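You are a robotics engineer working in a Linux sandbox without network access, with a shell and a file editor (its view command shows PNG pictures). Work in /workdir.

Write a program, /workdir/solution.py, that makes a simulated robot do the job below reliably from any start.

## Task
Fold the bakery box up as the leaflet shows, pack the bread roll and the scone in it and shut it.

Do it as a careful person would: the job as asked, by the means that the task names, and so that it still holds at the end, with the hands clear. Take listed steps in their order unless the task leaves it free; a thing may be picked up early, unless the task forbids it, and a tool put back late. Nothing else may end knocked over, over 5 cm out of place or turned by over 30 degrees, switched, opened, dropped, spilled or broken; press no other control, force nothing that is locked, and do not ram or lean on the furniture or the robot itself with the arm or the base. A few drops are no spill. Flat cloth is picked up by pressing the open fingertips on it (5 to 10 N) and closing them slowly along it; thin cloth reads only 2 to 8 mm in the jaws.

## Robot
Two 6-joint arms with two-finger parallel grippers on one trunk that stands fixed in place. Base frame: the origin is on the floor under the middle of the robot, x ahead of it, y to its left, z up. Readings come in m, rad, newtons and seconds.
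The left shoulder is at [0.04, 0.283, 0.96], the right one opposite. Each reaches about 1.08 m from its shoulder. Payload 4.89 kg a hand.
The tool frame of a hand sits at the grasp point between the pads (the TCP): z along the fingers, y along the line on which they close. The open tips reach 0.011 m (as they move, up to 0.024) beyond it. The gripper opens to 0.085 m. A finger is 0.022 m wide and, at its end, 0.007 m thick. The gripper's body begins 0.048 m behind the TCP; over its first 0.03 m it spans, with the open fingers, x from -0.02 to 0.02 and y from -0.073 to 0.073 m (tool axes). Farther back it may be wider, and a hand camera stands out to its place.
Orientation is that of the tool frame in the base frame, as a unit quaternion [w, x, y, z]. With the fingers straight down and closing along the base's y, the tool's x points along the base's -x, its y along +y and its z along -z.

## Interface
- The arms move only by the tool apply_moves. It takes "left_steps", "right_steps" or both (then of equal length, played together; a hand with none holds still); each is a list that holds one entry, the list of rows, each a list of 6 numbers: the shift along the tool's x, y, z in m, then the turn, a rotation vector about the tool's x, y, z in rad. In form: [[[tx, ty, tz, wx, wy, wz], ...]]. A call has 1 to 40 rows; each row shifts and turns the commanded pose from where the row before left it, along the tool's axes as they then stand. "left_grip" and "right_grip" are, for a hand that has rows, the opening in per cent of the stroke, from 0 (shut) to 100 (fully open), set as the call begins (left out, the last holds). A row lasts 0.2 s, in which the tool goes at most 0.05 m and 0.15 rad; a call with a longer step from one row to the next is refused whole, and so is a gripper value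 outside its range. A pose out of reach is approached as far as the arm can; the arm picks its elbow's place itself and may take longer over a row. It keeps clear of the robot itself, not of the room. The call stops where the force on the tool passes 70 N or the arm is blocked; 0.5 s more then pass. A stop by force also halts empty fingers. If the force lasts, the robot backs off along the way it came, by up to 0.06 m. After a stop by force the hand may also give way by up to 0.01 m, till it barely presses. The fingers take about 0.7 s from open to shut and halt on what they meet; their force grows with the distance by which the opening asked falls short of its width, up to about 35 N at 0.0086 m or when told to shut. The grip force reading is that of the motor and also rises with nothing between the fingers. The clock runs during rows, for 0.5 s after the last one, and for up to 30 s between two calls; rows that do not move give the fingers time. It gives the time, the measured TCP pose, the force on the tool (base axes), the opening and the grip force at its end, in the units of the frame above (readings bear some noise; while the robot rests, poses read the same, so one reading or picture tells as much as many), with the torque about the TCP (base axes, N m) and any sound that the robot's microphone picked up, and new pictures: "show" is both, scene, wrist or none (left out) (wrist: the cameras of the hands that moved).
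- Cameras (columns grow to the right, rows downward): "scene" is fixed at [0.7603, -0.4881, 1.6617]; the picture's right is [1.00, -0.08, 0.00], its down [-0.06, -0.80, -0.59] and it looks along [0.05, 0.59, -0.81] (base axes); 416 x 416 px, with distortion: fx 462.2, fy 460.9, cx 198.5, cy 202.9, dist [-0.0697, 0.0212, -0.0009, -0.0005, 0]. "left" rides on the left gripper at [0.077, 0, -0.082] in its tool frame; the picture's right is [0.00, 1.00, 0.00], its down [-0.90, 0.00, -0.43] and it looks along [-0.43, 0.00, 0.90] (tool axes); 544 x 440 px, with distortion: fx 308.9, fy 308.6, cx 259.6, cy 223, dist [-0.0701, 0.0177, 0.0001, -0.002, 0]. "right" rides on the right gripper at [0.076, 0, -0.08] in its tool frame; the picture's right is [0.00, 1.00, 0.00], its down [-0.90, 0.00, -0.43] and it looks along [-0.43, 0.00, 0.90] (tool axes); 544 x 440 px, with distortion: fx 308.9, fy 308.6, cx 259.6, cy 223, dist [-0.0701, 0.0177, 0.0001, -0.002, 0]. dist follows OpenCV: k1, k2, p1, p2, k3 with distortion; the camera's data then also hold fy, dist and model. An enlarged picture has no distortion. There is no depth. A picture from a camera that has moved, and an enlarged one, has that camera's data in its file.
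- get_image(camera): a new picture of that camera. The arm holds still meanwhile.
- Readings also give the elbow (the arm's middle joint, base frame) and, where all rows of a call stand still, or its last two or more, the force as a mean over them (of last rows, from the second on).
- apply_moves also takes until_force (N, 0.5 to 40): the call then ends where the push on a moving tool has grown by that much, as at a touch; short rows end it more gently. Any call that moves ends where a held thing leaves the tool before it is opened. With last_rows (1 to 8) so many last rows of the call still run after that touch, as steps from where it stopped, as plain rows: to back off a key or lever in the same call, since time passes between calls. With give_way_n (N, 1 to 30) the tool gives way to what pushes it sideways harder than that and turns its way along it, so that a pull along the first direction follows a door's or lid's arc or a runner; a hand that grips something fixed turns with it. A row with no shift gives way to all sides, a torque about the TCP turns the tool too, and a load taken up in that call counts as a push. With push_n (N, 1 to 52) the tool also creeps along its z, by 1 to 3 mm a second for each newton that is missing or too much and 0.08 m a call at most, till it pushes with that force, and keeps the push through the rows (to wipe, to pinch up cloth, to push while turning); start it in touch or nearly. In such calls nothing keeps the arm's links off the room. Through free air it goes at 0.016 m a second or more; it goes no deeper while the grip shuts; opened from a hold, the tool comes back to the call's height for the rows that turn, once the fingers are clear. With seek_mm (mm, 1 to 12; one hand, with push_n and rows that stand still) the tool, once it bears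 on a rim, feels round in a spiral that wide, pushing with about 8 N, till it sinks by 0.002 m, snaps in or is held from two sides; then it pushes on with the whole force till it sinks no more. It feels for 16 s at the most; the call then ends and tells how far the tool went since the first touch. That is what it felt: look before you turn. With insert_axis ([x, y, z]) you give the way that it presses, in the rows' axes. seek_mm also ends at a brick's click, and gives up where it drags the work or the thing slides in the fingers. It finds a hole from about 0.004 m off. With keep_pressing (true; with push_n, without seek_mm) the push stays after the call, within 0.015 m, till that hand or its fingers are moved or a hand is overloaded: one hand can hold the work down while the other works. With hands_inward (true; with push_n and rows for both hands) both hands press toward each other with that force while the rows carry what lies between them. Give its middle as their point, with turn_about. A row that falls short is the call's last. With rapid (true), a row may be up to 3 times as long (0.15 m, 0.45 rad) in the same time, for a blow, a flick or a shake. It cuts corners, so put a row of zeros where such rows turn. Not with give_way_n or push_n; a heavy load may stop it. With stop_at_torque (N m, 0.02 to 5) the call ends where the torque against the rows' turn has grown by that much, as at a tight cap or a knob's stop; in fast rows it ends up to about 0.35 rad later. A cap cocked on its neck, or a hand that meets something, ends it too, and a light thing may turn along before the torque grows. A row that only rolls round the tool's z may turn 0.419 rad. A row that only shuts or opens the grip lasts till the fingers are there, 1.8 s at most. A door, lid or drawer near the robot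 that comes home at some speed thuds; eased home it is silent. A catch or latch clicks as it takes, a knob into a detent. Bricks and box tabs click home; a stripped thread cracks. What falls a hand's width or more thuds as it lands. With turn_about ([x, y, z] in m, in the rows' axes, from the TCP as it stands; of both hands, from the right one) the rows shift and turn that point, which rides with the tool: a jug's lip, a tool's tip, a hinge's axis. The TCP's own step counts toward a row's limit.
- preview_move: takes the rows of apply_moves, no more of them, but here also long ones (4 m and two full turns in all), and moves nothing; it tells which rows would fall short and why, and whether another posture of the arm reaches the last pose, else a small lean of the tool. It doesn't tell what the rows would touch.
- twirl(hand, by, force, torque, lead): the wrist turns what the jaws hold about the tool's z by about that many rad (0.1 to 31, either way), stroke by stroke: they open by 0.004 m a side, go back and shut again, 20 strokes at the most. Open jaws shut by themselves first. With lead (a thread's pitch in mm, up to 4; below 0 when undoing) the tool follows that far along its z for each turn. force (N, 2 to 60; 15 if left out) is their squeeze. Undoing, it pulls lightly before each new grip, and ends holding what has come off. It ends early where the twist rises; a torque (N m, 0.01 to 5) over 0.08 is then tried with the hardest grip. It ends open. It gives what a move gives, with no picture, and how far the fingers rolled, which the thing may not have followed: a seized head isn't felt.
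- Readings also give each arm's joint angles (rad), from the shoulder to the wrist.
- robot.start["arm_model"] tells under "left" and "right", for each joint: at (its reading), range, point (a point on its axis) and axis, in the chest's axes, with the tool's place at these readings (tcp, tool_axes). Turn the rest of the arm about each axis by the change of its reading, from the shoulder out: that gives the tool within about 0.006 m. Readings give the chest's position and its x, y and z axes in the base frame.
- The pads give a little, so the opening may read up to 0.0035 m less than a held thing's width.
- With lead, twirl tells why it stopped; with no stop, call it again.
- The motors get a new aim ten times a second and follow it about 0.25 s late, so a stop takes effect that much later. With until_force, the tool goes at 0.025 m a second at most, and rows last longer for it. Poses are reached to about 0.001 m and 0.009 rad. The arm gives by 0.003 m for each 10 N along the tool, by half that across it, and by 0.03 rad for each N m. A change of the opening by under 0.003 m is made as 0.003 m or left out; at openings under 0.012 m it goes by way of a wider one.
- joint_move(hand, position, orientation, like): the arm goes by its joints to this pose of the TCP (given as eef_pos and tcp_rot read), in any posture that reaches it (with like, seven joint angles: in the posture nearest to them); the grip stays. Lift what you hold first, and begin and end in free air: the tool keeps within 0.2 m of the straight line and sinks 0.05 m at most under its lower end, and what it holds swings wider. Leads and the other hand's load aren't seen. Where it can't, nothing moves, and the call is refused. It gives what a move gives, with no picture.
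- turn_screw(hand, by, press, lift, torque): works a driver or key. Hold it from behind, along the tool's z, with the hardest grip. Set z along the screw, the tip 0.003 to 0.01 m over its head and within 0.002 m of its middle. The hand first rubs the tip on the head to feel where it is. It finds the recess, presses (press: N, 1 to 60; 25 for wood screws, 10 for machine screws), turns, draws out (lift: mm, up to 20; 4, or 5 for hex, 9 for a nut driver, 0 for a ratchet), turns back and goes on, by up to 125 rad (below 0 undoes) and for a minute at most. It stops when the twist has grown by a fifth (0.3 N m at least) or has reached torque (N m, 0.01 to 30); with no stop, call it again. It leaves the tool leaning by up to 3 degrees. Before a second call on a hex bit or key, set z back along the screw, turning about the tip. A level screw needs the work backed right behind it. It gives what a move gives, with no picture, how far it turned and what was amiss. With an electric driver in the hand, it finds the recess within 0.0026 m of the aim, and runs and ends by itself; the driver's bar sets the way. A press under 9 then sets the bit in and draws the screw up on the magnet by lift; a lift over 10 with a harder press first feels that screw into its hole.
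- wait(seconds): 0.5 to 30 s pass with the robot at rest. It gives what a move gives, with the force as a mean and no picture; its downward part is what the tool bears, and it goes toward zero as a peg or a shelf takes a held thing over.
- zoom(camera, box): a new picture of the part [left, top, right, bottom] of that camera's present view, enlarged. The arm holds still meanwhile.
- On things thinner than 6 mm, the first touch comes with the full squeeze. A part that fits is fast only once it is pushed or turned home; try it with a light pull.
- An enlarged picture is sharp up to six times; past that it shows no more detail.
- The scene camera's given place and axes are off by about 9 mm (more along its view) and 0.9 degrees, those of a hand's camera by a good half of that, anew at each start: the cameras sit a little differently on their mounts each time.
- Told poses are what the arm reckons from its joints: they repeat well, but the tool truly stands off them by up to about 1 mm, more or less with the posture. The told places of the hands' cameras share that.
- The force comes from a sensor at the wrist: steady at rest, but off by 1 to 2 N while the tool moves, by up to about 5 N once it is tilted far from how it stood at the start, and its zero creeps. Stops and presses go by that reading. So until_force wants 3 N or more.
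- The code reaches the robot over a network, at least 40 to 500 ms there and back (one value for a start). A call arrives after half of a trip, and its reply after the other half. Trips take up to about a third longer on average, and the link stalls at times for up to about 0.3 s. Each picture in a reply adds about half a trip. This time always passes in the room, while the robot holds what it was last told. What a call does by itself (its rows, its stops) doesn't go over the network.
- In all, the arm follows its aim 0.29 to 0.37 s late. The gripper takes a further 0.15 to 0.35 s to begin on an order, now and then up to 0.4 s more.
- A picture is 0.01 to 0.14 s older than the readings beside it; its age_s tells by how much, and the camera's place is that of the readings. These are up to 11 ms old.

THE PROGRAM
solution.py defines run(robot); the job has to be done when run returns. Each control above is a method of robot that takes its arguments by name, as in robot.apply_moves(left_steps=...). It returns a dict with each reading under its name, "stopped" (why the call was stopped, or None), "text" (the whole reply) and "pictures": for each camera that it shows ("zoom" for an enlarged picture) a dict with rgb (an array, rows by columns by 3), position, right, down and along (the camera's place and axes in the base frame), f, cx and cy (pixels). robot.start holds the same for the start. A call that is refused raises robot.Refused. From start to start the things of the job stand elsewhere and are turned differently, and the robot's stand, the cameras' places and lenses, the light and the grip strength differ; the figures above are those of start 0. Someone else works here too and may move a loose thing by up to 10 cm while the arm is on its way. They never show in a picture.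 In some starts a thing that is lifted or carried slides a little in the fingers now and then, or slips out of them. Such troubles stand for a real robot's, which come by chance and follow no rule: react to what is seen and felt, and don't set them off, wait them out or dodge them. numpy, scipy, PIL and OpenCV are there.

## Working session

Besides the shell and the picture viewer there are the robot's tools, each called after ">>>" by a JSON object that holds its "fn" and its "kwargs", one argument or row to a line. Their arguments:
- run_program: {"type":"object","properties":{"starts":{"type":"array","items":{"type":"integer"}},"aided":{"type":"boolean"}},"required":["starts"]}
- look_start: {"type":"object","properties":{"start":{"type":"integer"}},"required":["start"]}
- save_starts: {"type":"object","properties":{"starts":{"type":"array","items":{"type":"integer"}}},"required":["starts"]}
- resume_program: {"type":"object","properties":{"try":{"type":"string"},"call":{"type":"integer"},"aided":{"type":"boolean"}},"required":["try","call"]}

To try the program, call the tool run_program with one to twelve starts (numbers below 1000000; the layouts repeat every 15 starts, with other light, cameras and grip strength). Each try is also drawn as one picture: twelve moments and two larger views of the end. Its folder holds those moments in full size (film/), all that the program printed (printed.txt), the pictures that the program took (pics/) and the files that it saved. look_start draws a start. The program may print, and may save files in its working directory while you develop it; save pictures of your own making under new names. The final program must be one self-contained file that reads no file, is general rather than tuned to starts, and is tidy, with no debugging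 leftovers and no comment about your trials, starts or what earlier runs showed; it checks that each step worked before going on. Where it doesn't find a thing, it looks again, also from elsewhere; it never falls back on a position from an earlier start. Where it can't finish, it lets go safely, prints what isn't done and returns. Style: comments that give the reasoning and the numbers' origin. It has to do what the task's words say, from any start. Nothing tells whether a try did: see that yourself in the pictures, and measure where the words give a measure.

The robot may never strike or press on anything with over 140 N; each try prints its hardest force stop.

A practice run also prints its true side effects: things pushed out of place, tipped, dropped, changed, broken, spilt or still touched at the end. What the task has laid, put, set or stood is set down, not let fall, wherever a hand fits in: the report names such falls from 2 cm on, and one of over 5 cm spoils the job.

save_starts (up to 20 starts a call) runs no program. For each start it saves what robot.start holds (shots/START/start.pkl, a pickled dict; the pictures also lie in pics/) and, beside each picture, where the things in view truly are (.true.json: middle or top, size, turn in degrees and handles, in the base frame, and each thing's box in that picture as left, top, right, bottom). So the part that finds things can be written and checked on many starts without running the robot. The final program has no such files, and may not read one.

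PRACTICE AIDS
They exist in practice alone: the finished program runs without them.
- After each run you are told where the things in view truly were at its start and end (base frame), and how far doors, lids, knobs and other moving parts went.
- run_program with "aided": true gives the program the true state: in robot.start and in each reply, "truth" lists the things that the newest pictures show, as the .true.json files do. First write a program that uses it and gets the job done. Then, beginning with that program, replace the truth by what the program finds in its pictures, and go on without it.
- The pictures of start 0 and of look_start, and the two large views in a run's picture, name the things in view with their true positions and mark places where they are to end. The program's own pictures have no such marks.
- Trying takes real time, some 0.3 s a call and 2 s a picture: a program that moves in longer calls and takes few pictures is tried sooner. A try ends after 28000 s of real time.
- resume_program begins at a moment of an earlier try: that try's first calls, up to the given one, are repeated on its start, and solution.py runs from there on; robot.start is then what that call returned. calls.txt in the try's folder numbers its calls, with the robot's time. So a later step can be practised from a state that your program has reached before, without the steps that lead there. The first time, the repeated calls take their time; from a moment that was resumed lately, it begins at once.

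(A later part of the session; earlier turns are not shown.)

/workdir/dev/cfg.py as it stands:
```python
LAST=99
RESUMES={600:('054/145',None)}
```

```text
truly, parts that move: bakery box left inner wall turns from 90 (shut) to 0 (open) degrees: -0 at the start, -0.1 to 94.2 on the way, 90.4 at the end; bakery box left wall top turns from 90 (shut) to 0 (open) degrees: -0 at the start, -0 to 100.5 on the way, 88.8 at the end; bakery box left outer wall turns from 90 (shut) to 0 (open) degrees: -0 at the start, -0 to 90.4 on the way, 89.5 at the end; bakery box left front ear turns from 90 (shut) to 0 (open) degrees: -0 at the start, -13.6 to 154.1 on the way, 89.4 at the end; bakery box left back ear turns from 90 (shut) to 0 (open) degrees: 0 at the start, -19 to 148 on the way, 89.5 at the end; bakery box left lid wing turns from 90 (shut) to 0 (open) degrees: 0 at the start, 0 to 158.1 on the way, 92.9 at the end; bakery box front wall turns from 90 (shut) to 0 (open) degrees: 0 at the start, -0.1 to 144.5 on the way, 89.1 at the end; bakery box back wall turns from 90 (shut) to 0 (open) degrees: -0 at the start, -0.5 to 145.9 on the way, 91.3 at the end
ALL DONE t=994 B91 F89 flap89 lid91 lw93 ri88 rw94

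start 153: the program ran to its end; ended at 998 s after 420 calls; force stops 0; side effects: none; picture: runs/057_start153/film.png
truly, at the start (base frame, m): bakery box middle [0.724, -0.034, 0.741], turned -98.0 degrees; bread roll middle [0.803, -0.273, 0.768], turned -51.0 degrees; bakery box inside top [0.728, -0.035, 0.742], turned -98.0 degrees; scone middle [0.863, -0.347, 0.768], turned -51.0 degrees; cooling board middle [0.833, -0.31, 0.745], turned -141.0 degrees; bakery box right inner wall middle [0.702, -0.198, 0.741], turned to -0.0 degrees (shut 90.0, open 0.0); bakery box right wall top middle [0.705, -0.17, 0.741], turned to -0.0 degrees (shut 90.0, open 0.0); bakery box left front ear middle [0.662, 0.076, 0.741], turned to -0.0 degrees (shut 90.0, open 0.0); bakery box right outer wall middle [0.709, -0.141, 0.741], turned to -0.0 degrees (shut 90.0, open 0.0); bakery box left inner wall middle [0.747, 0.13, 0.741], turned to -0.0 degrees (shut 90.0, open 0.0); bakery box left wall top middle [0.743, 0.102, 0.741], turned to -0.0 degrees (shut 90.0, open 0.0); bakery box right front ear middle [0.635, -0.123, 0.741], turned to -0.0 degrees (shut 90.0, open 0.0); bakery box left outer wall middle [0.739, 0.073, 0.741], turned to -0.0 degrees (shut 90.0, open 0.0); bakery box front wall middle [0.647, -0.023, 0.741], turned to 0.0 degrees (shut 90.0, open 0.0); bakery box right back ear middle [0.786, -0.144, 0.741], turned to 0.0 degrees (shut 90.0, open 0.0); bakery box left back ear middle [0.814, 0.055, 0.741], turned to 0.0 degrees (shut 90.0, open 0.0)
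truly, at the end (base frame, m): bakery box middle [0.629, -0.008, 0.741], turned -91.0 degrees; bread roll middle [0.65, 0.022, 0.76], turned -54.0 degrees; bakery box inside top [0.633, -0.008, 0.742], turned -91.0 degrees; scone middle [0.647, -0.032, 0.76], turned -35.0 degrees; bakery box right wall top middle [0.628, -0.087, 0.795], turned to 89.3 degrees (shut 90.0, open 0.0); bakery box left wall top middle [0.631, 0.071, 0.795], turned to 88.3 degrees (shut 90.0, open 0.0); bakery box left front ear middle [0.602, 0.071, 0.767], turned to 89.4 degrees (shut 90.0, open 0.0); bakery box right front ear middle [0.599, -0.086, 0.767], turned to 89.4 degrees (shut 90.0, open 0.0); bakery box right outer wall middle [0.628, -0.089, 0.768], turned to 89.5 degrees (shut 90.0, open 0.0); bakery box left outer wall middle [0.631, 0.073, 0.768], turned to 89.5 degrees (shut 90.0, open 0.0); bakery box right inner wall middle [0.628, -0.084, 0.769], turned to 90.0 degrees (shut 90.0, open 0.0); bakery box left inner wall middle [0.631, 0.068, 0.769], turned to 90.9 degrees (shut 90.0, open 0.0); bakery box right lid wing middle [0.627, -0.08, 0.773], turned to 93.1 degrees (shut 90.0, open 0.0); bakery box left lid wing middle [0.63, 0.063, 0.773], turned to 94.6 degrees (shut 90.0, open 0.0); cooling board middle [0.833, -0.31, 0.745], turned -141.0 degrees; bakery box lid middle [0.629, -0.008, 0.793], turned to 91.2 degrees (shut 90.0, open 0.0)
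truly, parts that move: bakery box right inner wall turns from 90 (shut) to 0 (open) degrees: -0 at the start, -0 to 106.6 on the way, 90 at the end; bakery box right wall top turns from 90 (shut) to 0 (open) degrees: -0 at the start, -0 to 103.9 on the way, 89.3 at the end; bakery box left front ear turns from 90 (shut) to 0 (open) degrees: -0 at the start, -13.2 to 153.7 on the way, 89.4 at the end; bakery box right outer wall turns from 90 (shut) to 0 (open) degrees: -0 at the start, -0 to 90.4 on the way, 89.5 at the end; bakery box left inner wall turns from 90 (shut) to 0 (open) degrees: -0 at the start, -0.1 to 106.2 on the way, 90.9 at the end; bakery box left wall top turns from 90 (shut) to 0 (open) degrees: -0 at the start, -0 to 101.8 on the way, 88.3 at the end; bakery box right front ear turns from 90 (shut) to 0 (open) degrees: -0 at the start, -13.2 to 153.1 on the way, 89.4 at the end; bakery box left outer wall turns from 90 (shut) to 0 (open) degrees: -0 at the start, -0 to 90.4 on the way, 89.5 at the end
ALL DONE t=998 B91 F89 flap88 lid91 lw95 rw93

start 154: the program ran to its end; ended at 1171 s after 428 calls; force stops 0; side effects: none; picture: runs/057_start154/film.png
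truly, at the start (base frame, m): bakery box middle [0.765, 0.135, 0.741], turned -48.0 degrees; bread roll middle [1.013, -0.089, 0.768], turned 114.0 degrees; bakery box inside top [0.768, 0.137, 0.742], turned -48.0 degrees; scone middle [0.974, -0.001, 0.77], turned 114.0 degrees; bakery box left inner wall middle [0.653, 0.257, 0.741], turned to 0.0 degrees (shut 90.0, open 0.0); bakery box left wall top middle [0.672, 0.236, 0.741], turned to 0.0 degrees (shut 90.0, open 0.0); bakery box left outer wall middle [0.692, 0.215, 0.741], turned to -0.0 degrees (shut 90.0, open 0.0); bakery box left back ear middle [0.754, 0.26, 0.741], turned to 0.0 degrees (shut 90.0, open 0.0); bakery box left front ear middle [0.641, 0.158, 0.741], turned to -0.0 degrees (shut 90.0, open 0.0); bakery box left lid wing middle [0.818, 0.308, 0.741], turned to -0.0 degrees (shut 90.0, open 0.0); bakery box back wall middle [0.822, 0.187, 0.741], turned to 0.1 degrees (shut 90.0, open 0.0); bakery box front wall middle [0.707, 0.082, 0.741], turned to -0.0 degrees (shut 90.0, open 0.0); bakery box lid middle [0.879, 0.239, 0.741], turned to 0.0 degrees (shut 90.0, open 0.0); bakery box tuck flap middle [0.934, 0.288, 0.741], turned to -0.0 degrees (shut 90.0, open 0.0); bakery box right back ear middle [0.889, 0.112, 0.741], turned to 0.0 degrees (shut 90.0, open 0.0); bakery box right outer wall middle [0.837, 0.055, 0.741], turned to 0.0 degrees (shut 90.0, open 0.0)
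truly, at the end (base frame, m): bakery box left wall top middle [0.572, 0.308, 0.795], turned to 93.3 degrees (shut 90.0, open 0.0); bakery box right wall top middle [0.633, 0.163, 0.795], turned to 91.4 degrees (shut 90.0, open 0.0); bakery box left outer wall middle [0.571, 0.31, 0.768], turned to 89.5 degrees (shut 90.0, open 0.0); bakery box right front ear middle [0.606, 0.152, 0.767], turned to 89.4 degrees (shut 90.0, open 0.0); bakery box left inner wall middle [0.573, 0.305, 0.768], turned to 85.9 degrees (shut 90.0, open 0.0); bakery box left lid wing middle [0.574, 0.301, 0.773], turned to 94.8 degrees (shut 90.0, open 0.0); bakery box right outer wall middle [0.634, 0.161, 0.768], turned to 89.5 degrees (shut 90.0, open 0.0); bakery box right lid wing middle [0.63, 0.17, 0.773], turned to 93.3 degrees (shut 90.0, open 0.0); bakery box right inner wall middle [0.632, 0.166, 0.769], turned to 87.8 degrees (shut 90.0, open 0.0); bakery box front wall middle [0.555, 0.215, 0.768], turned to 89.1 degrees (shut 90.0, open 0.0); bakery box tuck flap middle [0.557, 0.216, 0.767], turned to 88.7 degrees (shut 90.0, open 0.0); bakery box lid middle [0.603, 0.236, 0.793], turned to 90.9 degrees (shut 90.0, open 0.0); bakery box back wall middle [0.649, 0.255, 0.768], turned to 91.3 degrees (shut 90.0, open 0.0)
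truly, parts that move: bakery box left inner wall turns from 90 (shut) to 0 (open) degrees: 0 at the start, -0.1 to 93.5 on the way, 85.9 at the end; bakery box left wall top turns from 90 (shut) to 0 (open) degrees: 0 at the start, 0 to 102.2 on the way, 93.3 at the end; bakery box left outer wall turns from 90 (shut) to 0 (open) degrees: -0 at the start, -0 to 90.4 on the way, 89.5 at the end; bakery box left back ear turns from 90 (shut) to 0 (open) degrees: 0 at the start, -20.8 to 147.4 on the way, 89.5 at the end; bakery box left front ear turns from 90 (shut) to 0 (open) degrees: -0 at the start, -17.5 to 151.6 on the way, 89.4 at the end; bakery box left lid wing turns from 90 (shut) to 0 (open) degrees: -0 at the start, -0 to 160.6 on the way, 94.8 at the end; bakery box back wall turns from 90 (shut) to 0 (open) degrees: 0.1 at the start, -0.5 to 146.5 on the way, 91.3 at the end; bakery box front wall turns from 90 (shut) to 0 (open) degrees: -0 at the start, -0.6 to 145.4 on the way, 89.1 at the end
ALL DONE t=1171 B91 F89 flap89 li86 lid91 lt93 lw95 rw93

start 155: the program ran to its end; ended at 1132 s after 433 calls; force stops 0; side effects: none; picture: runs/057_start155/film.png
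truly, at the start (base frame, m): bakery box middle [0.674, -0.026, 0.741], turned -5.0 degrees; bread roll middle [0.802, -0.372, 0.768], turned 139.0 degrees; bakery box inside top [0.674, -0.022, 0.742], turned -5.0 degrees; scone middle [0.73, -0.309, 0.768], turned 139.0 degrees; bakery box left back ear middle [0.581, 0.059, 0.741], turned to 0.0 degrees (shut 90.0, open 0.0); bakery box left lid wing middle [0.596, 0.138, 0.741], turned to 0.0 degrees (shut 90.0, open 0.0); bakery box back wall middle [0.681, 0.052, 0.741], turned to -0.0 degrees (shut 90.0, open 0.0); bakery box lid middle [0.687, 0.129, 0.741], turned to -0.0 degrees (shut 90.0, open 0.0); bakery box left outer wall middle [0.566, -0.016, 0.741], turned to -0.0 degrees (shut 90.0, open 0.0); bakery box left wall top middle [0.537, -0.014, 0.741], turned to -0.0 degrees (shut 90.0, open 0.0); bakery box tuck flap middle [0.694, 0.202, 0.741], turned to -0.0 degrees (shut 90.0, open 0.0); bakery box left inner wall middle [0.509, -0.011, 0.741], turned to -0.0 degrees (shut 90.0, open 0.0); bakery box right lid wing middle [0.78, 0.122, 0.741], turned to 0.0 degrees (shut 90.0, open 0.0); bakery box right back ear middle [0.781, 0.042, 0.741], turned to 0.0 degrees (shut 90.0, open 0.0); bakery box left front ear middle [0.567, -0.093, 0.741], turned to -0.0 degrees (shut 90.0, open 0.0); bakery box front wall middle [0.667, -0.103, 0.741], turned to 0.0 degrees (shut 90.0, open 0.0)
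truly, at the end (base frame, m): bakery box middle [0.577, 0.038, 0.741], turned -89.0 degrees; bread roll middle [0.577, 0.01, 0.76], turned 155.0 degrees; bakery box inside top [0.581, 0.038, 0.742], turned -89.0 degrees; scone middle [0.594, 0.072, 0.76], turned 119.0 degrees; bakery box left wall top middle [0.576, 0.117, 0.795], turned to 91.5 degrees (shut 90.0, open 0.0); bakery box right wall top middle [0.578, -0.041, 0.795], turned to 91.3 degrees (shut 90.0, open 0.0); bakery box left front ear middle [0.547, 0.117, 0.767], turned to 89.5 degrees (shut 90.0, open 0.0); bakery box right front ear middle [0.549, -0.041, 0.767], turned to 89.4 degrees (shut 90.0, open 0.0); bakery box left outer wall middle [0.576, 0.119, 0.768], turned to 89.5 degrees (shut 90.0, open 0.0); bakery box right outer wall middle [0.578, -0.043, 0.768], turned to 89.5 degrees (shut 90.0, open 0.0); bakery box left inner wall middle [0.576, 0.114, 0.769], turned to 87.7 degrees (shut 90.0, open 0.0); bakery box left lid wing middle [0.576, 0.109, 0.773], turned to 95.0 degrees (shut 90.0, open 0.0); bakery box right inner wall middle [0.578, -0.038, 0.769], turned to 87.9 degrees (shut 90.0, open 0.0); bakery box right lid wing middle [0.577, -0.033, 0.773], turned to 93.3 degrees (shut 90.0, open 0.0); cooling board middle [0.766, -0.34, 0.745], turned 49.0 degrees; bakery box lid middle [0.577, 0.038, 0.793], turned to 90.5 degrees (shut 90.0, open 0.0)
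truly, parts that move: bakery box left back ear turns from 90 (shut) to 0 (open) degrees: 0 at the start, -19.6 to 148.4 on the way, 89.5 at the end; bakery box left lid wing turns from 90 (shut) to 0 (open) degrees: 0 at the start, 0 to 161.9 on the way, 95 at the end; bakery box back wall turns from 90 (shut) to 0 (open) degrees: -0 at the start, -0.5 to 146.1 on the way, 91.3 at the end; bakery box lid turns from 90 (shut) to 0 (open) degrees: -0 at the start, -34.3 to 90.5 on the way, 90.5 at the end; bakery box left outer wall turns from 90 (shut) to 0 (open) degrees: -0 at the start, -0 to 90.5 on the way, 89.5 at the end; bakery box left wall top turns from 90 (shut) to 0 (open) degrees: -0 at the start, -0 to 101.4 on the way, 91.5 at the end; bakery box tuck flap turns from 90 (shut) to 0 (open) degrees: -0 at the start, -0 to 114.9 on the way, 89 at the end; bakery box left inner wall turns from 90 (shut) to 0 (open) degrees: -0 at the start, -0 to 105.2 on the way, 87.7 at the end
ALL DONE t=1132 B91 F89 flap89 lid90 lw95 rw93

start 156: the program ran to its end; ended at 1038 s after 432 calls; force stops 0; side effects: none; picture: runs/057_start156/film.png
truly, at the start (base frame, m): bakery box middle [0.688, -0.063, 0.741], turned -89.0 degrees; bread roll middle [0.7, -0.312, 0.769], turned -24.0 degrees; bakery box inside top [0.692, -0.063, 0.742], turned -89.0 degrees; scone middle [0.788, -0.351, 0.769], turned -24.0 degrees; cooling board middle [0.744, -0.331, 0.746], turned -114.0 degrees; bakery box right inner wall middle [0.692, -0.229, 0.741], turned to -0.1 degrees (shut 90.0, open 0.0); bakery box left front ear middle [0.609, 0.035, 0.741], turned to -0.0 degrees (shut 90.0, open 0.0); bakery box left inner wall middle [0.684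, 0.102, 0.741], turned to 0.0 degrees (shut 90.0, open 0.0); bakery box left wall top middle [0.685, 0.074, 0.741], turned to 0.0 degrees (shut 90.0, open 0.0); bakery box left outer wall middle [0.686, 0.045, 0.741], turned to -0.0 degrees (shut 90.0, open 0.0); bakery box right wall top middle [0.692, -0.201, 0.741], turned to -0.1 degrees (shut 90.0, open 0.0); bakery box right front ear middle [0.614, -0.166, 0.741], turned to -0.0 degrees (shut 90.0, open 0.0); bakery box right outer wall middle [0.691, -0.171, 0.741], turned to 0.1 degrees (shut 90.0, open 0.0); bakery box front wall middle [0.611, -0.065, 0.741], turned to 0.0 degrees (shut 90.0, open 0.0); bakery box left back ear middle [0.762, 0.039, 0.741], turned to 0.0 degrees (shut 90.0, open 0.0); bakery box right back ear middle [0.767, -0.162, 0.741], turned to -0.0 degrees (shut 90.0, open 0.0)
truly, at the end (base frame, m): bakery box middle [0.626, 0.025, 0.741], turned -90.0 degrees; bread roll middle [0.647, 0.054, 0.76], turned -18.0 degrees; bakery box inside top [0.63, 0.025, 0.742], turned -90.0 degrees; scone middle [0.649, -0.004, 0.76], turned 0.0 degrees; cooling board middle [0.744, -0.331, 0.745], turned -114.0 degrees; bakery box left wall top middle [0.626, 0.104, 0.795], turned to 91.2 degrees (shut 90.0, open 0.0); bakery box right wall top middle [0.626, -0.054, 0.795], turned to 91.4 degrees (shut 90.0, open 0.0); bakery box right front ear middle [0.596, -0.054, 0.767], turned to 89.4 degrees (shut 90.0, open 0.0); bakery box left outer wall middle [0.626, 0.106, 0.768], turned to 89.5 degrees (shut 90.0, open 0.0); bakery box right outer wall middle [0.626, -0.056, 0.768], turned to 89.5 degrees (shut 90.0, open 0.0); bakery box left inner wall middle [0.626, 0.101, 0.769], turned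 to 88.0 degrees (shut 90.0, open 0.0); bakery box left lid wing middle [0.625, 0.096, 0.773], turned to 94.6 degrees (shut 90.0, open 0.0); bakery box right inner wall middle [0.626, -0.051, 0.769], turned to 87.8 degrees (shut 90.0, open 0.0); bakery box right lid wing middle [0.625, -0.047, 0.773], turned to 92.0 degrees (shut 90.0, open 0.0); bakery box lid middle [0.626, 0.025, 0.793], turned to 91.1 degrees (shut 90.0, open 0.0); bakery box front wall middle [0.574, 0.025, 0.768], turned to 89.3 degrees (shut 90.0, open 0.0)
truly, parts that move: bakery box right inner wall turns from 90 (shut) to 0 (open) degrees: -0.1 at the start, -0.1 to 102.6 on the way, 87.8 at the end; bakery box left front ear turns from 90 (shut) to 0 (open) degrees: -0 at the start, -16.7 to 156.7 on the way, 89.4 at the end; bakery box left inner wall turns from 90 (shut) to 0 (open) degrees: 0 at the start, -0.4 to 94.1 on the way, 88 at the end; bakery box left wall top turns from 90 (shut) to 0 (open) degrees: 0 at the start, -0.2 to 101.3 on the way, 91.2 at the end; bakery box left outer wall turns from 90 (shut) to 0 (open) degrees: -0 at the start, -0 to 90.4 on the way, 89.5 at the end; bakery box right wall top turns from 90 (shut) to 0 (open) degrees: -0.1 at the start, -0.1 to 103.6 on the way, 91.4 at the end; bakery box right front ear turns from 90 (shut) to 0 (open) degrees: -0 at the start, -16.7 to 153.5 on the way, 89.4 at the end; bakery box right outer wall turns from 90 (shut) to 0 (open) degrees: 0.1 at the start, 0 to 90.4 on the way, 89.5 at the end
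ALL DONE t=1038 B91 F89 flap88 lid91 lw95 rw92

start 158: the program ran to its end; ended at 948 s after 419 calls; force stops 0; side effects: none; picture: runs/057_start158/film.png
truly, at the start (base frame, m): bakery box middle [0.736, -0.023, 0.741], turned -139.0 degrees; bread roll middle [0.893, -0.325, 0.768], turned -109.0 degrees; bakery box inside top [0.739, -0.026, 0.742], turned -139.0 degrees; scone middle [0.861, -0.415, 0.768], turned -109.0 degrees; cooling board middle [0.877, -0.37, 0.745], turned 161.0 degrees; bakery box front wall middle [0.684, 0.035, 0.741], turned to 0.0 degrees (shut 90.0, open 0.0); bakery box left front ear middle [0.761, 0.101, 0.741], turned to -0.0 degrees (shut 90.0, open 0.0); bakery box right lid wing middle [0.77, -0.201, 0.741], turned to 0.0 degrees (shut 90.0, open 0.0); bakery box right front ear middle [0.61, -0.032, 0.741], turned to -0.0 degrees (shut 90.0, open 0.0); bakery box left outer wall middle [0.817, 0.049, 0.741], turned to -0.0 degrees (shut 90.0, open 0.0); bakery box right back ear middle [0.711, -0.146, 0.741], turned to 0.0 degrees (shut 90.0, open 0.0); bakery box right inner wall middle [0.612, -0.133, 0.741], turned to -0.0 degrees (shut 90.0, open 0.0); bakery box left wall top middle [0.839, 0.068, 0.741], turned to -0.0 degrees (shut 90.0, open 0.0); bakery box left inner wall middle [0.86, 0.087, 0.741], turned to -0.0 degrees (shut 90.0, open 0.0); bakery box right wall top middle [0.633, -0.114, 0.741], turned to -0.0 degrees (shut 90.0, open 0.0); bakery box right outer wall middle [0.655, -0.094, 0.741], turned to -0.0 degrees (shut 90.0, open 0.0)
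truly, at the end (base frame, m): bakery box middle [0.657, -0.02, 0.741], turned -88.0 degrees; bread roll middle [0.671, 0.008, 0.76], turned -108.0 degrees; bakery box inside top [0.661, -0.02, 0.742], turned -88.0 degrees; scone middle [0.667, -0.045, 0.76], turned -87.0 degrees; bakery box left wall top middle [0.654, 0.059, 0.795], turned to 91.6 degrees (shut 90.0, open 0.0); bakery box right wall top middle [0.66, -0.099, 0.795], turned to 90.2 degrees (shut 90.0, open 0.0); bakery box left outer wall middle [0.654, 0.061, 0.768], turned to 89.5 degrees (shut 90.0, open 0.0); bakery box right outer wall middle [0.66, -0.101, 0.768], turned to 89.5 degrees (shut 90.0, open 0.0); bakery box left inner wall middle [0.654, 0.056, 0.769], turned to 87.7 degrees (shut 90.0, open 0.0); bakery box left lid wing middle [0.653, 0.051, 0.773], turned to 94.5 degrees (shut 90.0, open 0.0); bakery box right inner wall middle [0.66, -0.096, 0.769], turned to 89.0 degrees (shut 90.0, open 0.0); bakery box right lid wing middle [0.659, -0.091, 0.773], turned to 94.2 degrees (shut 90.0, open 0.0); bakery box lid middle [0.657, -0.02, 0.793], turned to 91.0 degrees (shut 90.0, open 0.0); bakery box front wall middle [0.605, -0.022, 0.768], turned to 89.1 degrees (shut 90.0, open 0.0); bakery box tuck flap middle [0.607, -0.022, 0.767], turned to 88.6 degrees (shut 90.0, open 0.0); cooling board middle [0.877, -0.37, 0.745], turned 161.0 degrees
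truly, parts that move: bakery box front wall turns from 90 (shut) to 0 (open) degrees: 0 at the start, -0.1 to 145 on the way, 89.1 at the end; bakery box left front ear turns from 90 (shut) to 0 (open) degrees: -0 at the start, -14.8 to 157 on the way, 89.4 at the end; bakery box right lid wing turns from 90 (shut) to 0 (open) degrees: 0 at the start, 0 to 160.4 on the way, 94.2 at the end; bakery box right front ear turns from 90 (shut) to 0 (open) degrees: -0 at the start, -14.8 to 151.8 on the way, 89.4 at the end; bakery box left outer wall turns from 90 (shut) to 0 (open) degrees: -0 at the start, -0 to 90.5 on the way, 89.5 at the end; bakery box right back ear turns from 90 (shut) to 0 (open) degrees: 0 at the start, -24 to 149.8 on the way, 89.5 at the end; bakery box right inner wall turns from 90 (shut) to 0 (open) degrees: -0 at the start, -0 to 104.6 on the way, 89 at the end; bakery box left wall top turns from 90 (shut) to 0 (open) degrees: -0 at the start, -0.1 to 102.1 on the way, 91.6 at the end
ALL DONE t=948 B91 F89 flap89 lid91 lw94 rw94

start 159: the program ran to its end; ended at 1055 s after 421 calls; force stops 0; side effects: none; picture: runs/057_start159/film.png
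truly, at the start (base frame, m): bakery box middle [0.795, -0.09, 0.741], turned -74.0 degrees; bread roll middle [0.902, -0.337, 0.768], turned -68.0 degrees; bakery box inside top [0.799, -0.089, 0.742], turned -74.0 degrees; scone middle [0.937, -0.426, 0.768], turned -68.0 degrees; bakery box left front ear middle [0.694, -0.015, 0.741], turned to -0.0 degrees (shut 90.0, open 0.0); bakery box left inner wall middle [0.749, 0.069, 0.741], turned to -0.0 degrees (shut 90.0, open 0.0); bakery box left wall top middle [0.757, 0.042, 0.741], turned to -0.0 degrees (shut 90.0, open 0.0); bakery box left outer wall middle [0.765, 0.014, 0.741], turned to -0.0 degrees (shut 90.0, open 0.0); bakery box front wall middle [0.721, -0.112, 0.741], turned to 0.0 degrees (shut 90.0, open 0.0); bakery box left back ear middle [0.84, 0.028, 0.741], turned to 0.0 degrees (shut 90.0, open 0.0); bakery box back wall middle [0.87, -0.068, 0.741], turned to -0.0 degrees (shut 90.0, open 0.0); bakery box left lid wing middle [0.919, 0.043, 0.741], turned to 0.0 degrees (shut 90.0, open 0.0); bakery box right front ear middle [0.75, -0.208, 0.741], turned to -0.0 degrees (shut 90.0, open 0.0); bakery box right outer wall middle [0.826, -0.194, 0.741], turned to -0.0 degrees (shut 90.0, open 0.0); bakery box lid middle [0.944, -0.046, 0.741], turned to -0.0 degrees (shut 90.0, open 0.0); bakery box right back ear middle [0.897, -0.165, 0.741], turned to 0.0 degrees (shut 90.0, open 0.0)
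truly, at the end (base frame, m): bakery box middle [0.732, -0.047, 0.741], turned -92.0 degrees; bread roll middle [0.746, -0.017, 0.76], turned -67.0 degrees; bakery box inside top [0.736, -0.047, 0.742], turned -92.0 degrees; scone middle [0.722, -0.076, 0.76], turned -3.0 degrees; bakery box right wall top middle [0.728, -0.125, 0.795], turned to 88.2 degrees (shut 90.0, open 0.0); bakery box right front ear middle [0.699, -0.124, 0.767], turned to 89.4 degrees (shut 90.0, open 0.0); bakery box left wall top middle [0.735, 0.032, 0.795], turned to 89.8 degrees (shut 90.0, open 0.0); bakery box left front ear middle [0.706, 0.033, 0.767], turned to 89.4 degrees (shut 90.0, open 0.0); bakery box right outer wall middle [0.728, -0.128, 0.768], turned to 89.5 degrees (shut 90.0, open 0.0); bakery box right inner wall middle [0.728, -0.122, 0.769], turned to 91.1 degrees (shut 90.0, open 0.0); bakery box right lid wing middle [0.728, -0.118, 0.773], turned to 94.0 degrees (shut 90.0, open 0.0); bakery box left outer wall middle [0.735, 0.034, 0.768], turned to 89.5 degrees (shut 90.0, open 0.0); bakery box left inner wall middle [0.735, 0.029, 0.769], turned to 89.4 degrees (shut 90.0, open 0.0); bakery box left lid wing middle [0.734, 0.024, 0.773], turned to 94.1 degrees (shut 90.0, open 0.0); bakery box front wall middle [0.68, -0.044, 0.768], turned to 89.1 degrees (shut 90.0, open 0.0); bakery box tuck flap middle [0.682, -0.044, 0.767], turned to 88.6 degrees (shut 90.0, open 0.0)
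truly, parts that move: bakery box left front ear turns from 90 (shut) to 0 (open) degrees: -0 at the start, -14.4 to 151.9 on the way, 89.4 at the end; bakery box left inner wall turns from 90 (shut) to 0 (open) degrees: -0 at the start, -0 to 105.3 on the way, 89.4 at the end; bakery box left wall top turns from 90 (shut) to 0 (open) degrees: -0 at the start, -0 to 95.7 on the way, 89.8 at the end; bakery box left outer wall turns from 90 (shut) to 0 (open) degrees: -0 at the start, -0 to 90.3 on the way, 89.5 at the end; bakery box front wall turns from 90 (shut) to 0 (open) degrees: 0 at the start, -0.5 to 144.8 on the way, 89.1 at the end; bakery box left back ear turns from 90 (shut) to 0 (open) degrees: 0 at the start, -13.4 to 149.7 on the way, 89.5 at the end; bakery box back wall turns from 90 (shut) to 0 (open) degrees: -0 at the start, -0.5 to 144.3 on the way, 91.3 at the end; bakery box left lid wing turns from 90 (shut) to 0 (open) degrees: 0 at the start, 0 to 160.2 on the way, 94.1 at the end
ALL DONE t=1055 B91 F89 flap89 lid91 lw94 rw94

start 161: the program ran to its end; ended at 1109 s after 445 calls; force stops 0; side effects: none; picture: runs/057_start161/film.png
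truly, at the start (base frame, m): bakery box middle [0.594, -0.034, 0.741], turned -137.0 degrees; bread roll middle [0.596, -0.325, 0.768], turned -38.0 degrees; bakery box inside top [0.597, -0.036, 0.742], turned -137.0 degrees; scone middle [0.672, -0.384, 0.768], turned -38.0 degrees; bakery box left front ear middle [0.616, 0.091, 0.741], turned to -0.0 degrees (shut 90.0, open 0.0); bakery box front wall middle [0.541, 0.024, 0.741], turned to 0.0 degrees (shut 90.0, open 0.0); bakery box left outer wall middle [0.673, 0.04, 0.741], turned to -0.0 degrees (shut 90.0, open 0.0); bakery box left wall top middle [0.695, 0.059, 0.741], turned to -0.0 degrees (shut 90.0, open 0.0); cooling board middle [0.634, -0.355, 0.745], turned -128.0 degrees; bakery box right front ear middle [0.468, -0.045, 0.741], turned to -0.0 degrees (shut 90.0, open 0.0); bakery box left inner wall middle [0.716, 0.079, 0.741], turned to -0.0 degrees (shut 90.0, open 0.0); bakery box right outer wall middle [0.514, -0.107, 0.741], turned to -0.0 degrees (shut 90.0, open 0.0); bakery box left back ear middle [0.72, -0.022, 0.741], turned to 0.0 degrees (shut 90.0, open 0.0); bakery box back wall middle [0.647, -0.091, 0.741], turned to -0.0 degrees (shut 90.0, open 0.0); bakery box right wall top middle [0.493, -0.127, 0.741], turned to -0.0 degrees (shut 90.0, open 0.0); bakery box right lid wing middle [0.632, -0.211, 0.741], turned to 0.0 degrees (shut 90.0, open 0.0)
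truly, at the end (base frame, m): bakery box middle [0.463, 0.017, 0.741], turned -88.0 degrees; bread roll middle [0.479, 0.048, 0.76], turned -39.0 degrees; bakery box inside top [0.467, 0.017, 0.742], turned -88.0 degrees; scone middle [0.483, -0.005, 0.76], turned -19.0 degrees; cooling board middle [0.634, -0.354, 0.745], turned -128.0 degrees; bakery box right wall top middle [0.465, -0.062, 0.795], turned to 88.7 degrees (shut 90.0, open 0.0); bakery box left wall top middle [0.461, 0.095, 0.795], turned to 90.9 degrees (shut 90.0, open 0.0); bakery box right outer wall middle [0.465, -0.064, 0.768], turned to 89.5 degrees (shut 90.0, open 0.0); bakery box left outer wall middle [0.461, 0.098, 0.768], turned to 89.5 degrees (shut 90.0, open 0.0); bakery box right front ear middle [0.436, -0.063, 0.767], turned to 89.4 degrees (shut 90.0, open 0.0); bakery box left front ear middle [0.431, 0.094, 0.767], turned to 89.4 degrees (shut 90.0, open 0.0); bakery box right inner wall middle [0.465, -0.059, 0.769], turned to 90.5 degrees (shut 90.0, open 0.0); bakery box left inner wall middle [0.461, 0.092, 0.769], turned to 88.3 degrees (shut 90.0, open 0.0); bakery box right lid wing middle [0.464, -0.055, 0.773], turned to 91.5 degrees (shut 90.0, open 0.0); bakery box left lid wing middle [0.46, 0.087, 0.773], turned to 94.8 degrees (shut 90.0, open 0.0); bakery box lid middle [0.463, 0.017, 0.793], turned to 91.2 degrees (shut 90.0, open 0.0)
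truly, parts that move: bakery box left front ear turns from 90 (shut) to 0 (open) degrees: -0 at the start, -18.2 to 154.9 on the way, 89.4 at the end; bakery box front wall turns from 90 (shut) to 0 (open) degrees: 0 at the start, 0 to 145.7 on the way, 89.3 at the end; bakery box left outer wall turns from 90 (shut) to 0 (open) degrees: -0 at the start, -0 to 90.5 on the way, 89.5 at the end; bakery box left wall top turns from 90 (shut) to 0 (open) degrees: -0 at the start, -0 to 101.1 on the way, 90.9 at the end; bakery box right front ear turns from 90 (shut) to 0 (open) degrees: -0 at the start, -18.2 to 153.8 on the way, 89.4 at the end; bakery box left inner wall turns from 90 (shut) to 0 (open) degrees: -0 at the start, -0 to 105.7 on the way, 88.3 at the end; bakery box right outer wall turns from 90 (shut) to 0 (open) degrees: -0 at the start, -0 to 90.5 on the way, 89.5 at the end; bakery box left back ear turns from 90 (shut) to 0 (open) degrees: 0 at the start, -19.3 to 148.6 on the way, 89.5 at the end
again: fold the right ears in call 172 B74 F77 lid-22 rfe55 | true B71 F76 lbe87 lid-17 rfe54
ALL DONE t=1108 B91 F89 flap88 lid91 lw95 rw92

start 162: the program ran to its end; ended at 1181 s after 495 calls; force stops 0; side effects: none; picture: runs/057_start162/film.png
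truly, at the start (base frame, m): bakery box middle [0.569, -0.028, 0.741], turned -72.0 degrees; bread roll middle [0.693, -0.409, 0.768], turned 99.0 degrees; bakery box inside top [0.573, -0.027, 0.742], turned -72.0 degrees; scone middle [0.679, -0.315, 0.768], turned 99.0 degrees; bakery box left wall top middle [0.526, 0.102, 0.741], turned to -0.0 degrees (shut 90.0, open 0.0); bakery box left inner wall middle [0.517, 0.129, 0.741], turned to -0.0 degrees (shut 90.0, open 0.0); bakery box left outer wall middle [0.535, 0.074, 0.741], turned to -0.0 degrees (shut 90.0, open 0.0); bakery box left back ear middle [0.61, 0.091, 0.741], turned to 0.0 degrees (shut 90.0, open 0.0); bakery box left front ear middle [0.465, 0.043, 0.741], turned to -0.0 degrees (shut 90.0, open 0.0); bakery box left lid wing middle [0.688, 0.109, 0.741], turned to 0.0 degrees (shut 90.0, open 0.0); bakery box back wall middle [0.643, -0.004, 0.741], turned to -0.0 degrees (shut 90.0, open 0.0); bakery box front wall middle [0.495, -0.053, 0.741], turned to 0.0 degrees (shut 90.0, open 0.0); bakery box lid middle [0.716, 0.02, 0.741], turned to -0.0 degrees (shut 90.0, open 0.0); bakery box right front ear middle [0.528, -0.148, 0.741], turned to -0.0 degrees (shut 90.0, open 0.0); cooling board middle [0.686, -0.362, 0.745], turned 9.0 degrees; bakery box right back ear middle [0.673, -0.1, 0.741], turned to 0.0 degrees (shut 90.0, open 0.0)
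truly, at the end (base frame, m): bakery box middle [0.486, 0.04, 0.741], turned -90.0 degrees; bread roll middle [0.49, 0.008, 0.76], turned 174.0 degrees; bakery box inside top [0.49, 0.04, 0.742], turned -90.0 degrees; scone middle [0.503, 0.071, 0.76], turned 159.0 degrees; bakery box left wall top middle [0.487, 0.119, 0.795], turned to 89.3 degrees (shut 90.0, open 0.0); bakery box right wall top middle [0.486, -0.039, 0.795], turned to 89.3 degrees (shut 90.0, open 0.0); bakery box left outer wall middle [0.487, 0.121, 0.768], turned to 89.5 degrees (shut 90.0, open 0.0); bakery box left front ear middle [0.457, 0.118, 0.767], turned to 89.4 degrees (shut 90.0, open 0.0); bakery box right outer wall middle [0.486, -0.041, 0.768], turned to 89.5 degrees (shut 90.0, open 0.0); bakery box right front ear middle [0.457, -0.039, 0.767], turned to 89.4 degrees (shut 90.0, open 0.0); bakery box left inner wall middle [0.486, 0.116, 0.769], turned to 89.9 degrees (shut 90.0, open 0.0); bakery box left lid wing middle [0.486, 0.111, 0.774], turned to 95.0 degrees (shut 90.0, open 0.0); bakery box right inner wall middle [0.486, -0.036, 0.769], turned to 90.0 degrees (shut 90.0, open 0.0); bakery box right lid wing middle [0.485, -0.032, 0.774], turned to 93.2 degrees (shut 90.0, open 0.0); cooling board middle [0.686, -0.362, 0.745], turned 9.0 degrees; bakery box lid middle [0.486, 0.04, 0.794], turned to 90.2 degrees (shut 90.0, open 0.0)
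truly, parts that move: bakery box left wall top turns from 90 (shut) to 0 (open) degrees: -0 at the start, -0 to 102.9 on the way, 89.3 at the end; bakery box left inner wall turns from 90 (shut) to 0 (open) degrees: -0 at the start, -0.1 to 104.7 on the way, 89.9 at the end; bakery box left outer wall turns from 90 (shut) to 0 (open) degrees: -0 at the start, -0 to 90.4 on the way, 89.5 at the end; bakery box left back ear turns from 90 (shut) to 0 (open) degrees: 0 at the start, -20.3 to 151.6 on the way, 89.5 at the end; bakery box left front ear turns from 90 (shut) to 0 (open) degrees: -0 at the start, -19.9 to 153 on the way, 89.4 at the end; bakery box left lid wing turns from 90 (shut) to 0 (open) degrees: 0 at the start, 0 to 161.2 on the way, 95 at the end; bakery box back wall turns from 90 (shut) to 0 (open) degrees: -0 at the start, -0.5 to 146.4 on the way, 91.3 at the end; bakery box front wall turns from 90 (shut) to 0 (open) degrees: 0 at the start, -0.1 to 146.3 on the way, 89.1 at the end
Trouble at "find the blank and the pastries": the two pastries are not to be seen
look: find the blank and the pastries call 34  | true 
again: find the blank and the pastries call 37  | true 
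Trouble at "find the blank and the pastries": the two pastries are not to be seen
look: find the blank and the pastries call 71  | true 
again: find the blank and the pastries call 74  | true 
ALL DONE t=1181 B91 F89 flap89 lid90 lw95 rw93

start 163: the program ran to its end; ended at 971 s after 421 calls; force stops 0; side effects: none; picture: runs/057_start163/film.png
truly, at the start (base frame, m): bakery box middle [0.684, -0.024, 0.741], turned -93.0 degrees; bread roll middle [0.73, -0.375, 0.768], turned 70.0 degrees; bakery box inside top [0.688, -0.024, 0.742], turned -93.0 degrees; scone middle [0.762, -0.284, 0.768], turned 70.0 degrees; bakery box left inner wall middle [0.693, 0.142, 0.741], turned to -0.0 degrees (shut 90.0, open 0.0); bakery box left wall top middle [0.692, 0.113, 0.741], turned to -0.0 degrees (shut 90.0, open 0.0); bakery box left outer wall middle [0.69, 0.084, 0.741], turned to -0.0 degrees (shut 90.0, open 0.0); bakery box left front ear middle [0.613, 0.081, 0.741], turned to -0.0 degrees (shut 90.0, open 0.0); bakery box left back ear middle [0.766, 0.072, 0.741], turned to 0.0 degrees (shut 90.0, open 0.0); bakery box left lid wing middle [0.845, 0.06, 0.741], turned to 0.0 degrees (shut 90.0, open 0.0); bakery box front wall middle [0.606, -0.019, 0.741], turned to 0.0 degrees (shut 90.0, open 0.0); bakery box back wall middle [0.762, -0.028, 0.741], turned to -0.0 degrees (shut 90.0, open 0.0); bakery box lid middle [0.838, -0.033, 0.741], turned to -0.0 degrees (shut 90.0, open 0.0); bakery box tuck flap middle [0.912, -0.037, 0.741], turned to -0.0 degrees (shut 90.0, open 0.0); bakery box right outer wall middle [0.677, -0.131, 0.741], turned to -0.0 degrees (shut 90.0, open 0.0); bakery box right front ear middle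 [0.602, -0.119, 0.741], turned to -0.0 degrees (shut 90.0, open 0.0)
truly, at the end (base frame, m): bakery box middle [0.578, 0.024, 0.741], turned -89.0 degrees; bread roll middle [0.581, 0.0, 0.76], turned 93.0 degrees; bakery box inside top [0.582, 0.024, 0.742], turned -89.0 degrees; scone middle [0.597, 0.056, 0.76], turned 52.0 degrees; bakery box left wall top middle [0.576, 0.103, 0.795], turned to 88.2 degrees (shut 90.0, open 0.0); bakery box right wall top middle [0.58, -0.055, 0.795], turned to 88.3 degrees (shut 90.0, open 0.0); bakery box right front ear middle [0.551, -0.055, 0.767], turned to 89.4 degrees (shut 90.0, open 0.0); bakery box left front ear middle [0.547, 0.102, 0.767], turned to 89.4 degrees (shut 90.0, open 0.0); cooling board middle [0.746, -0.33, 0.745], turned -20.0 degrees; bakery box left outer wall middle [0.576, 0.105, 0.768], turned to 89.5 degrees (shut 90.0, open 0.0); bakery box right outer wall middle [0.58, -0.057, 0.768], turned to 89.5 degrees (shut 90.0, open 0.0); bakery box left inner wall middle [0.576, 0.1, 0.769], turned to 91.0 degrees (shut 90.0, open 0.0); bakery box left lid wing middle [0.576, 0.096, 0.773], turned to 92.9 degrees (shut 90.0, open 0.0); bakery box right inner wall middle [0.58, -0.052, 0.769], turned to 91.0 degrees (shut 90.0, open 0.0); bakery box right lid wing middle [0.58, -0.047, 0.773], turned to 93.7 degrees (shut 90.0, open 0.0); bakery box lid middle [0.578, 0.024, 0.793], turned to 91.2 degrees (shut 90.0, open 0.0)
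truly, parts that move: bakery box left inner wall turns from 90 (shut) to 0 (open) degrees: -0 at the start, -0 to 105.7 on the way, 91 at the end; bakery box left wall top turns from 90 (shut) to 0 (open) degrees: -0 at the start, -0 to 96.9 on the way, 88.2 at the end; bakery box left outer wall turns from 90 (shut) to 0 (open) degrees: -0 at the start, -0 to 90.2 on the way, 89.5 at the end; bakery box left front ear turns from 90 (shut) to 0 (open) degrees: -0 at the start, -19.6 to 153.8 on the way, 89.4 at the end; bakery box left back ear turns from 90 (shut) to 0 (open) degrees: 0 at the start, -18 to 146.4 on the way, 89.5 at the end; bakery box left lid wing turns from 90 (shut) to 0 (open) degrees: 0 at the start, 0 to 158.2 on the way, 92.9 at the end; bakery box front wall turns from 90 (shut) to 0 (open) degrees: 0 at the start, -0.2 to 146.1 on the way, 89.4 at the end; bakery box back wall turns from 90 (shut) to 0 (open) degrees: -0 at the start, -0.5 to 145.6 on the way, 91.1 at the end
ALL DONE t=971 B91 F89 flap88 lid91 lw93 rw94
```

```bash
cd /workdir && ls runs | tail -20 && wc -l src/*.py && cat mk.sh
```

```text
054_start141
054_start142
054_start144
054_start145
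054_start146
054_start149
055_start145
056_start145
057_start150
057_start151
057_start152
057_start153
057_start154
057_start155
057_start156
057_start158
057_start159
057_start161
057_start162
057_start163
  182 src/a_geometry.py
  181 src/b_robot.py
  340 src/c_vision.py
  217 src/d_poses.py
  832 src/e_job.py
   10 src/f_run.py
 1762 total
#!/bin/bash
# ./mk.sh        -> development build (with hooks);  ./mk.sh final -> the plain program
cd /workdir
if [ "$1" = final ]; then cat src/[a-f]_*.py > solution.py; else
cat src/[a-e]_*.py > solution.py
J=$(cat src/[a-d]_*.py | wc -l); H=$(wc -l < solution.py)
echo "JOB_LINE, HOOK_LINE = $J, $H" >> solution.py
sed -e '/^exec(open(.\/workdir\/dev\/cfg.py/{r dev/cfg.py
d}' -e '/^exec(open(.\/workdir\/dev\/over.py/{r dev/over.py
d}' dev/hooks.py >> solution.py; fi
python3 -c "import solution" && echo built
```

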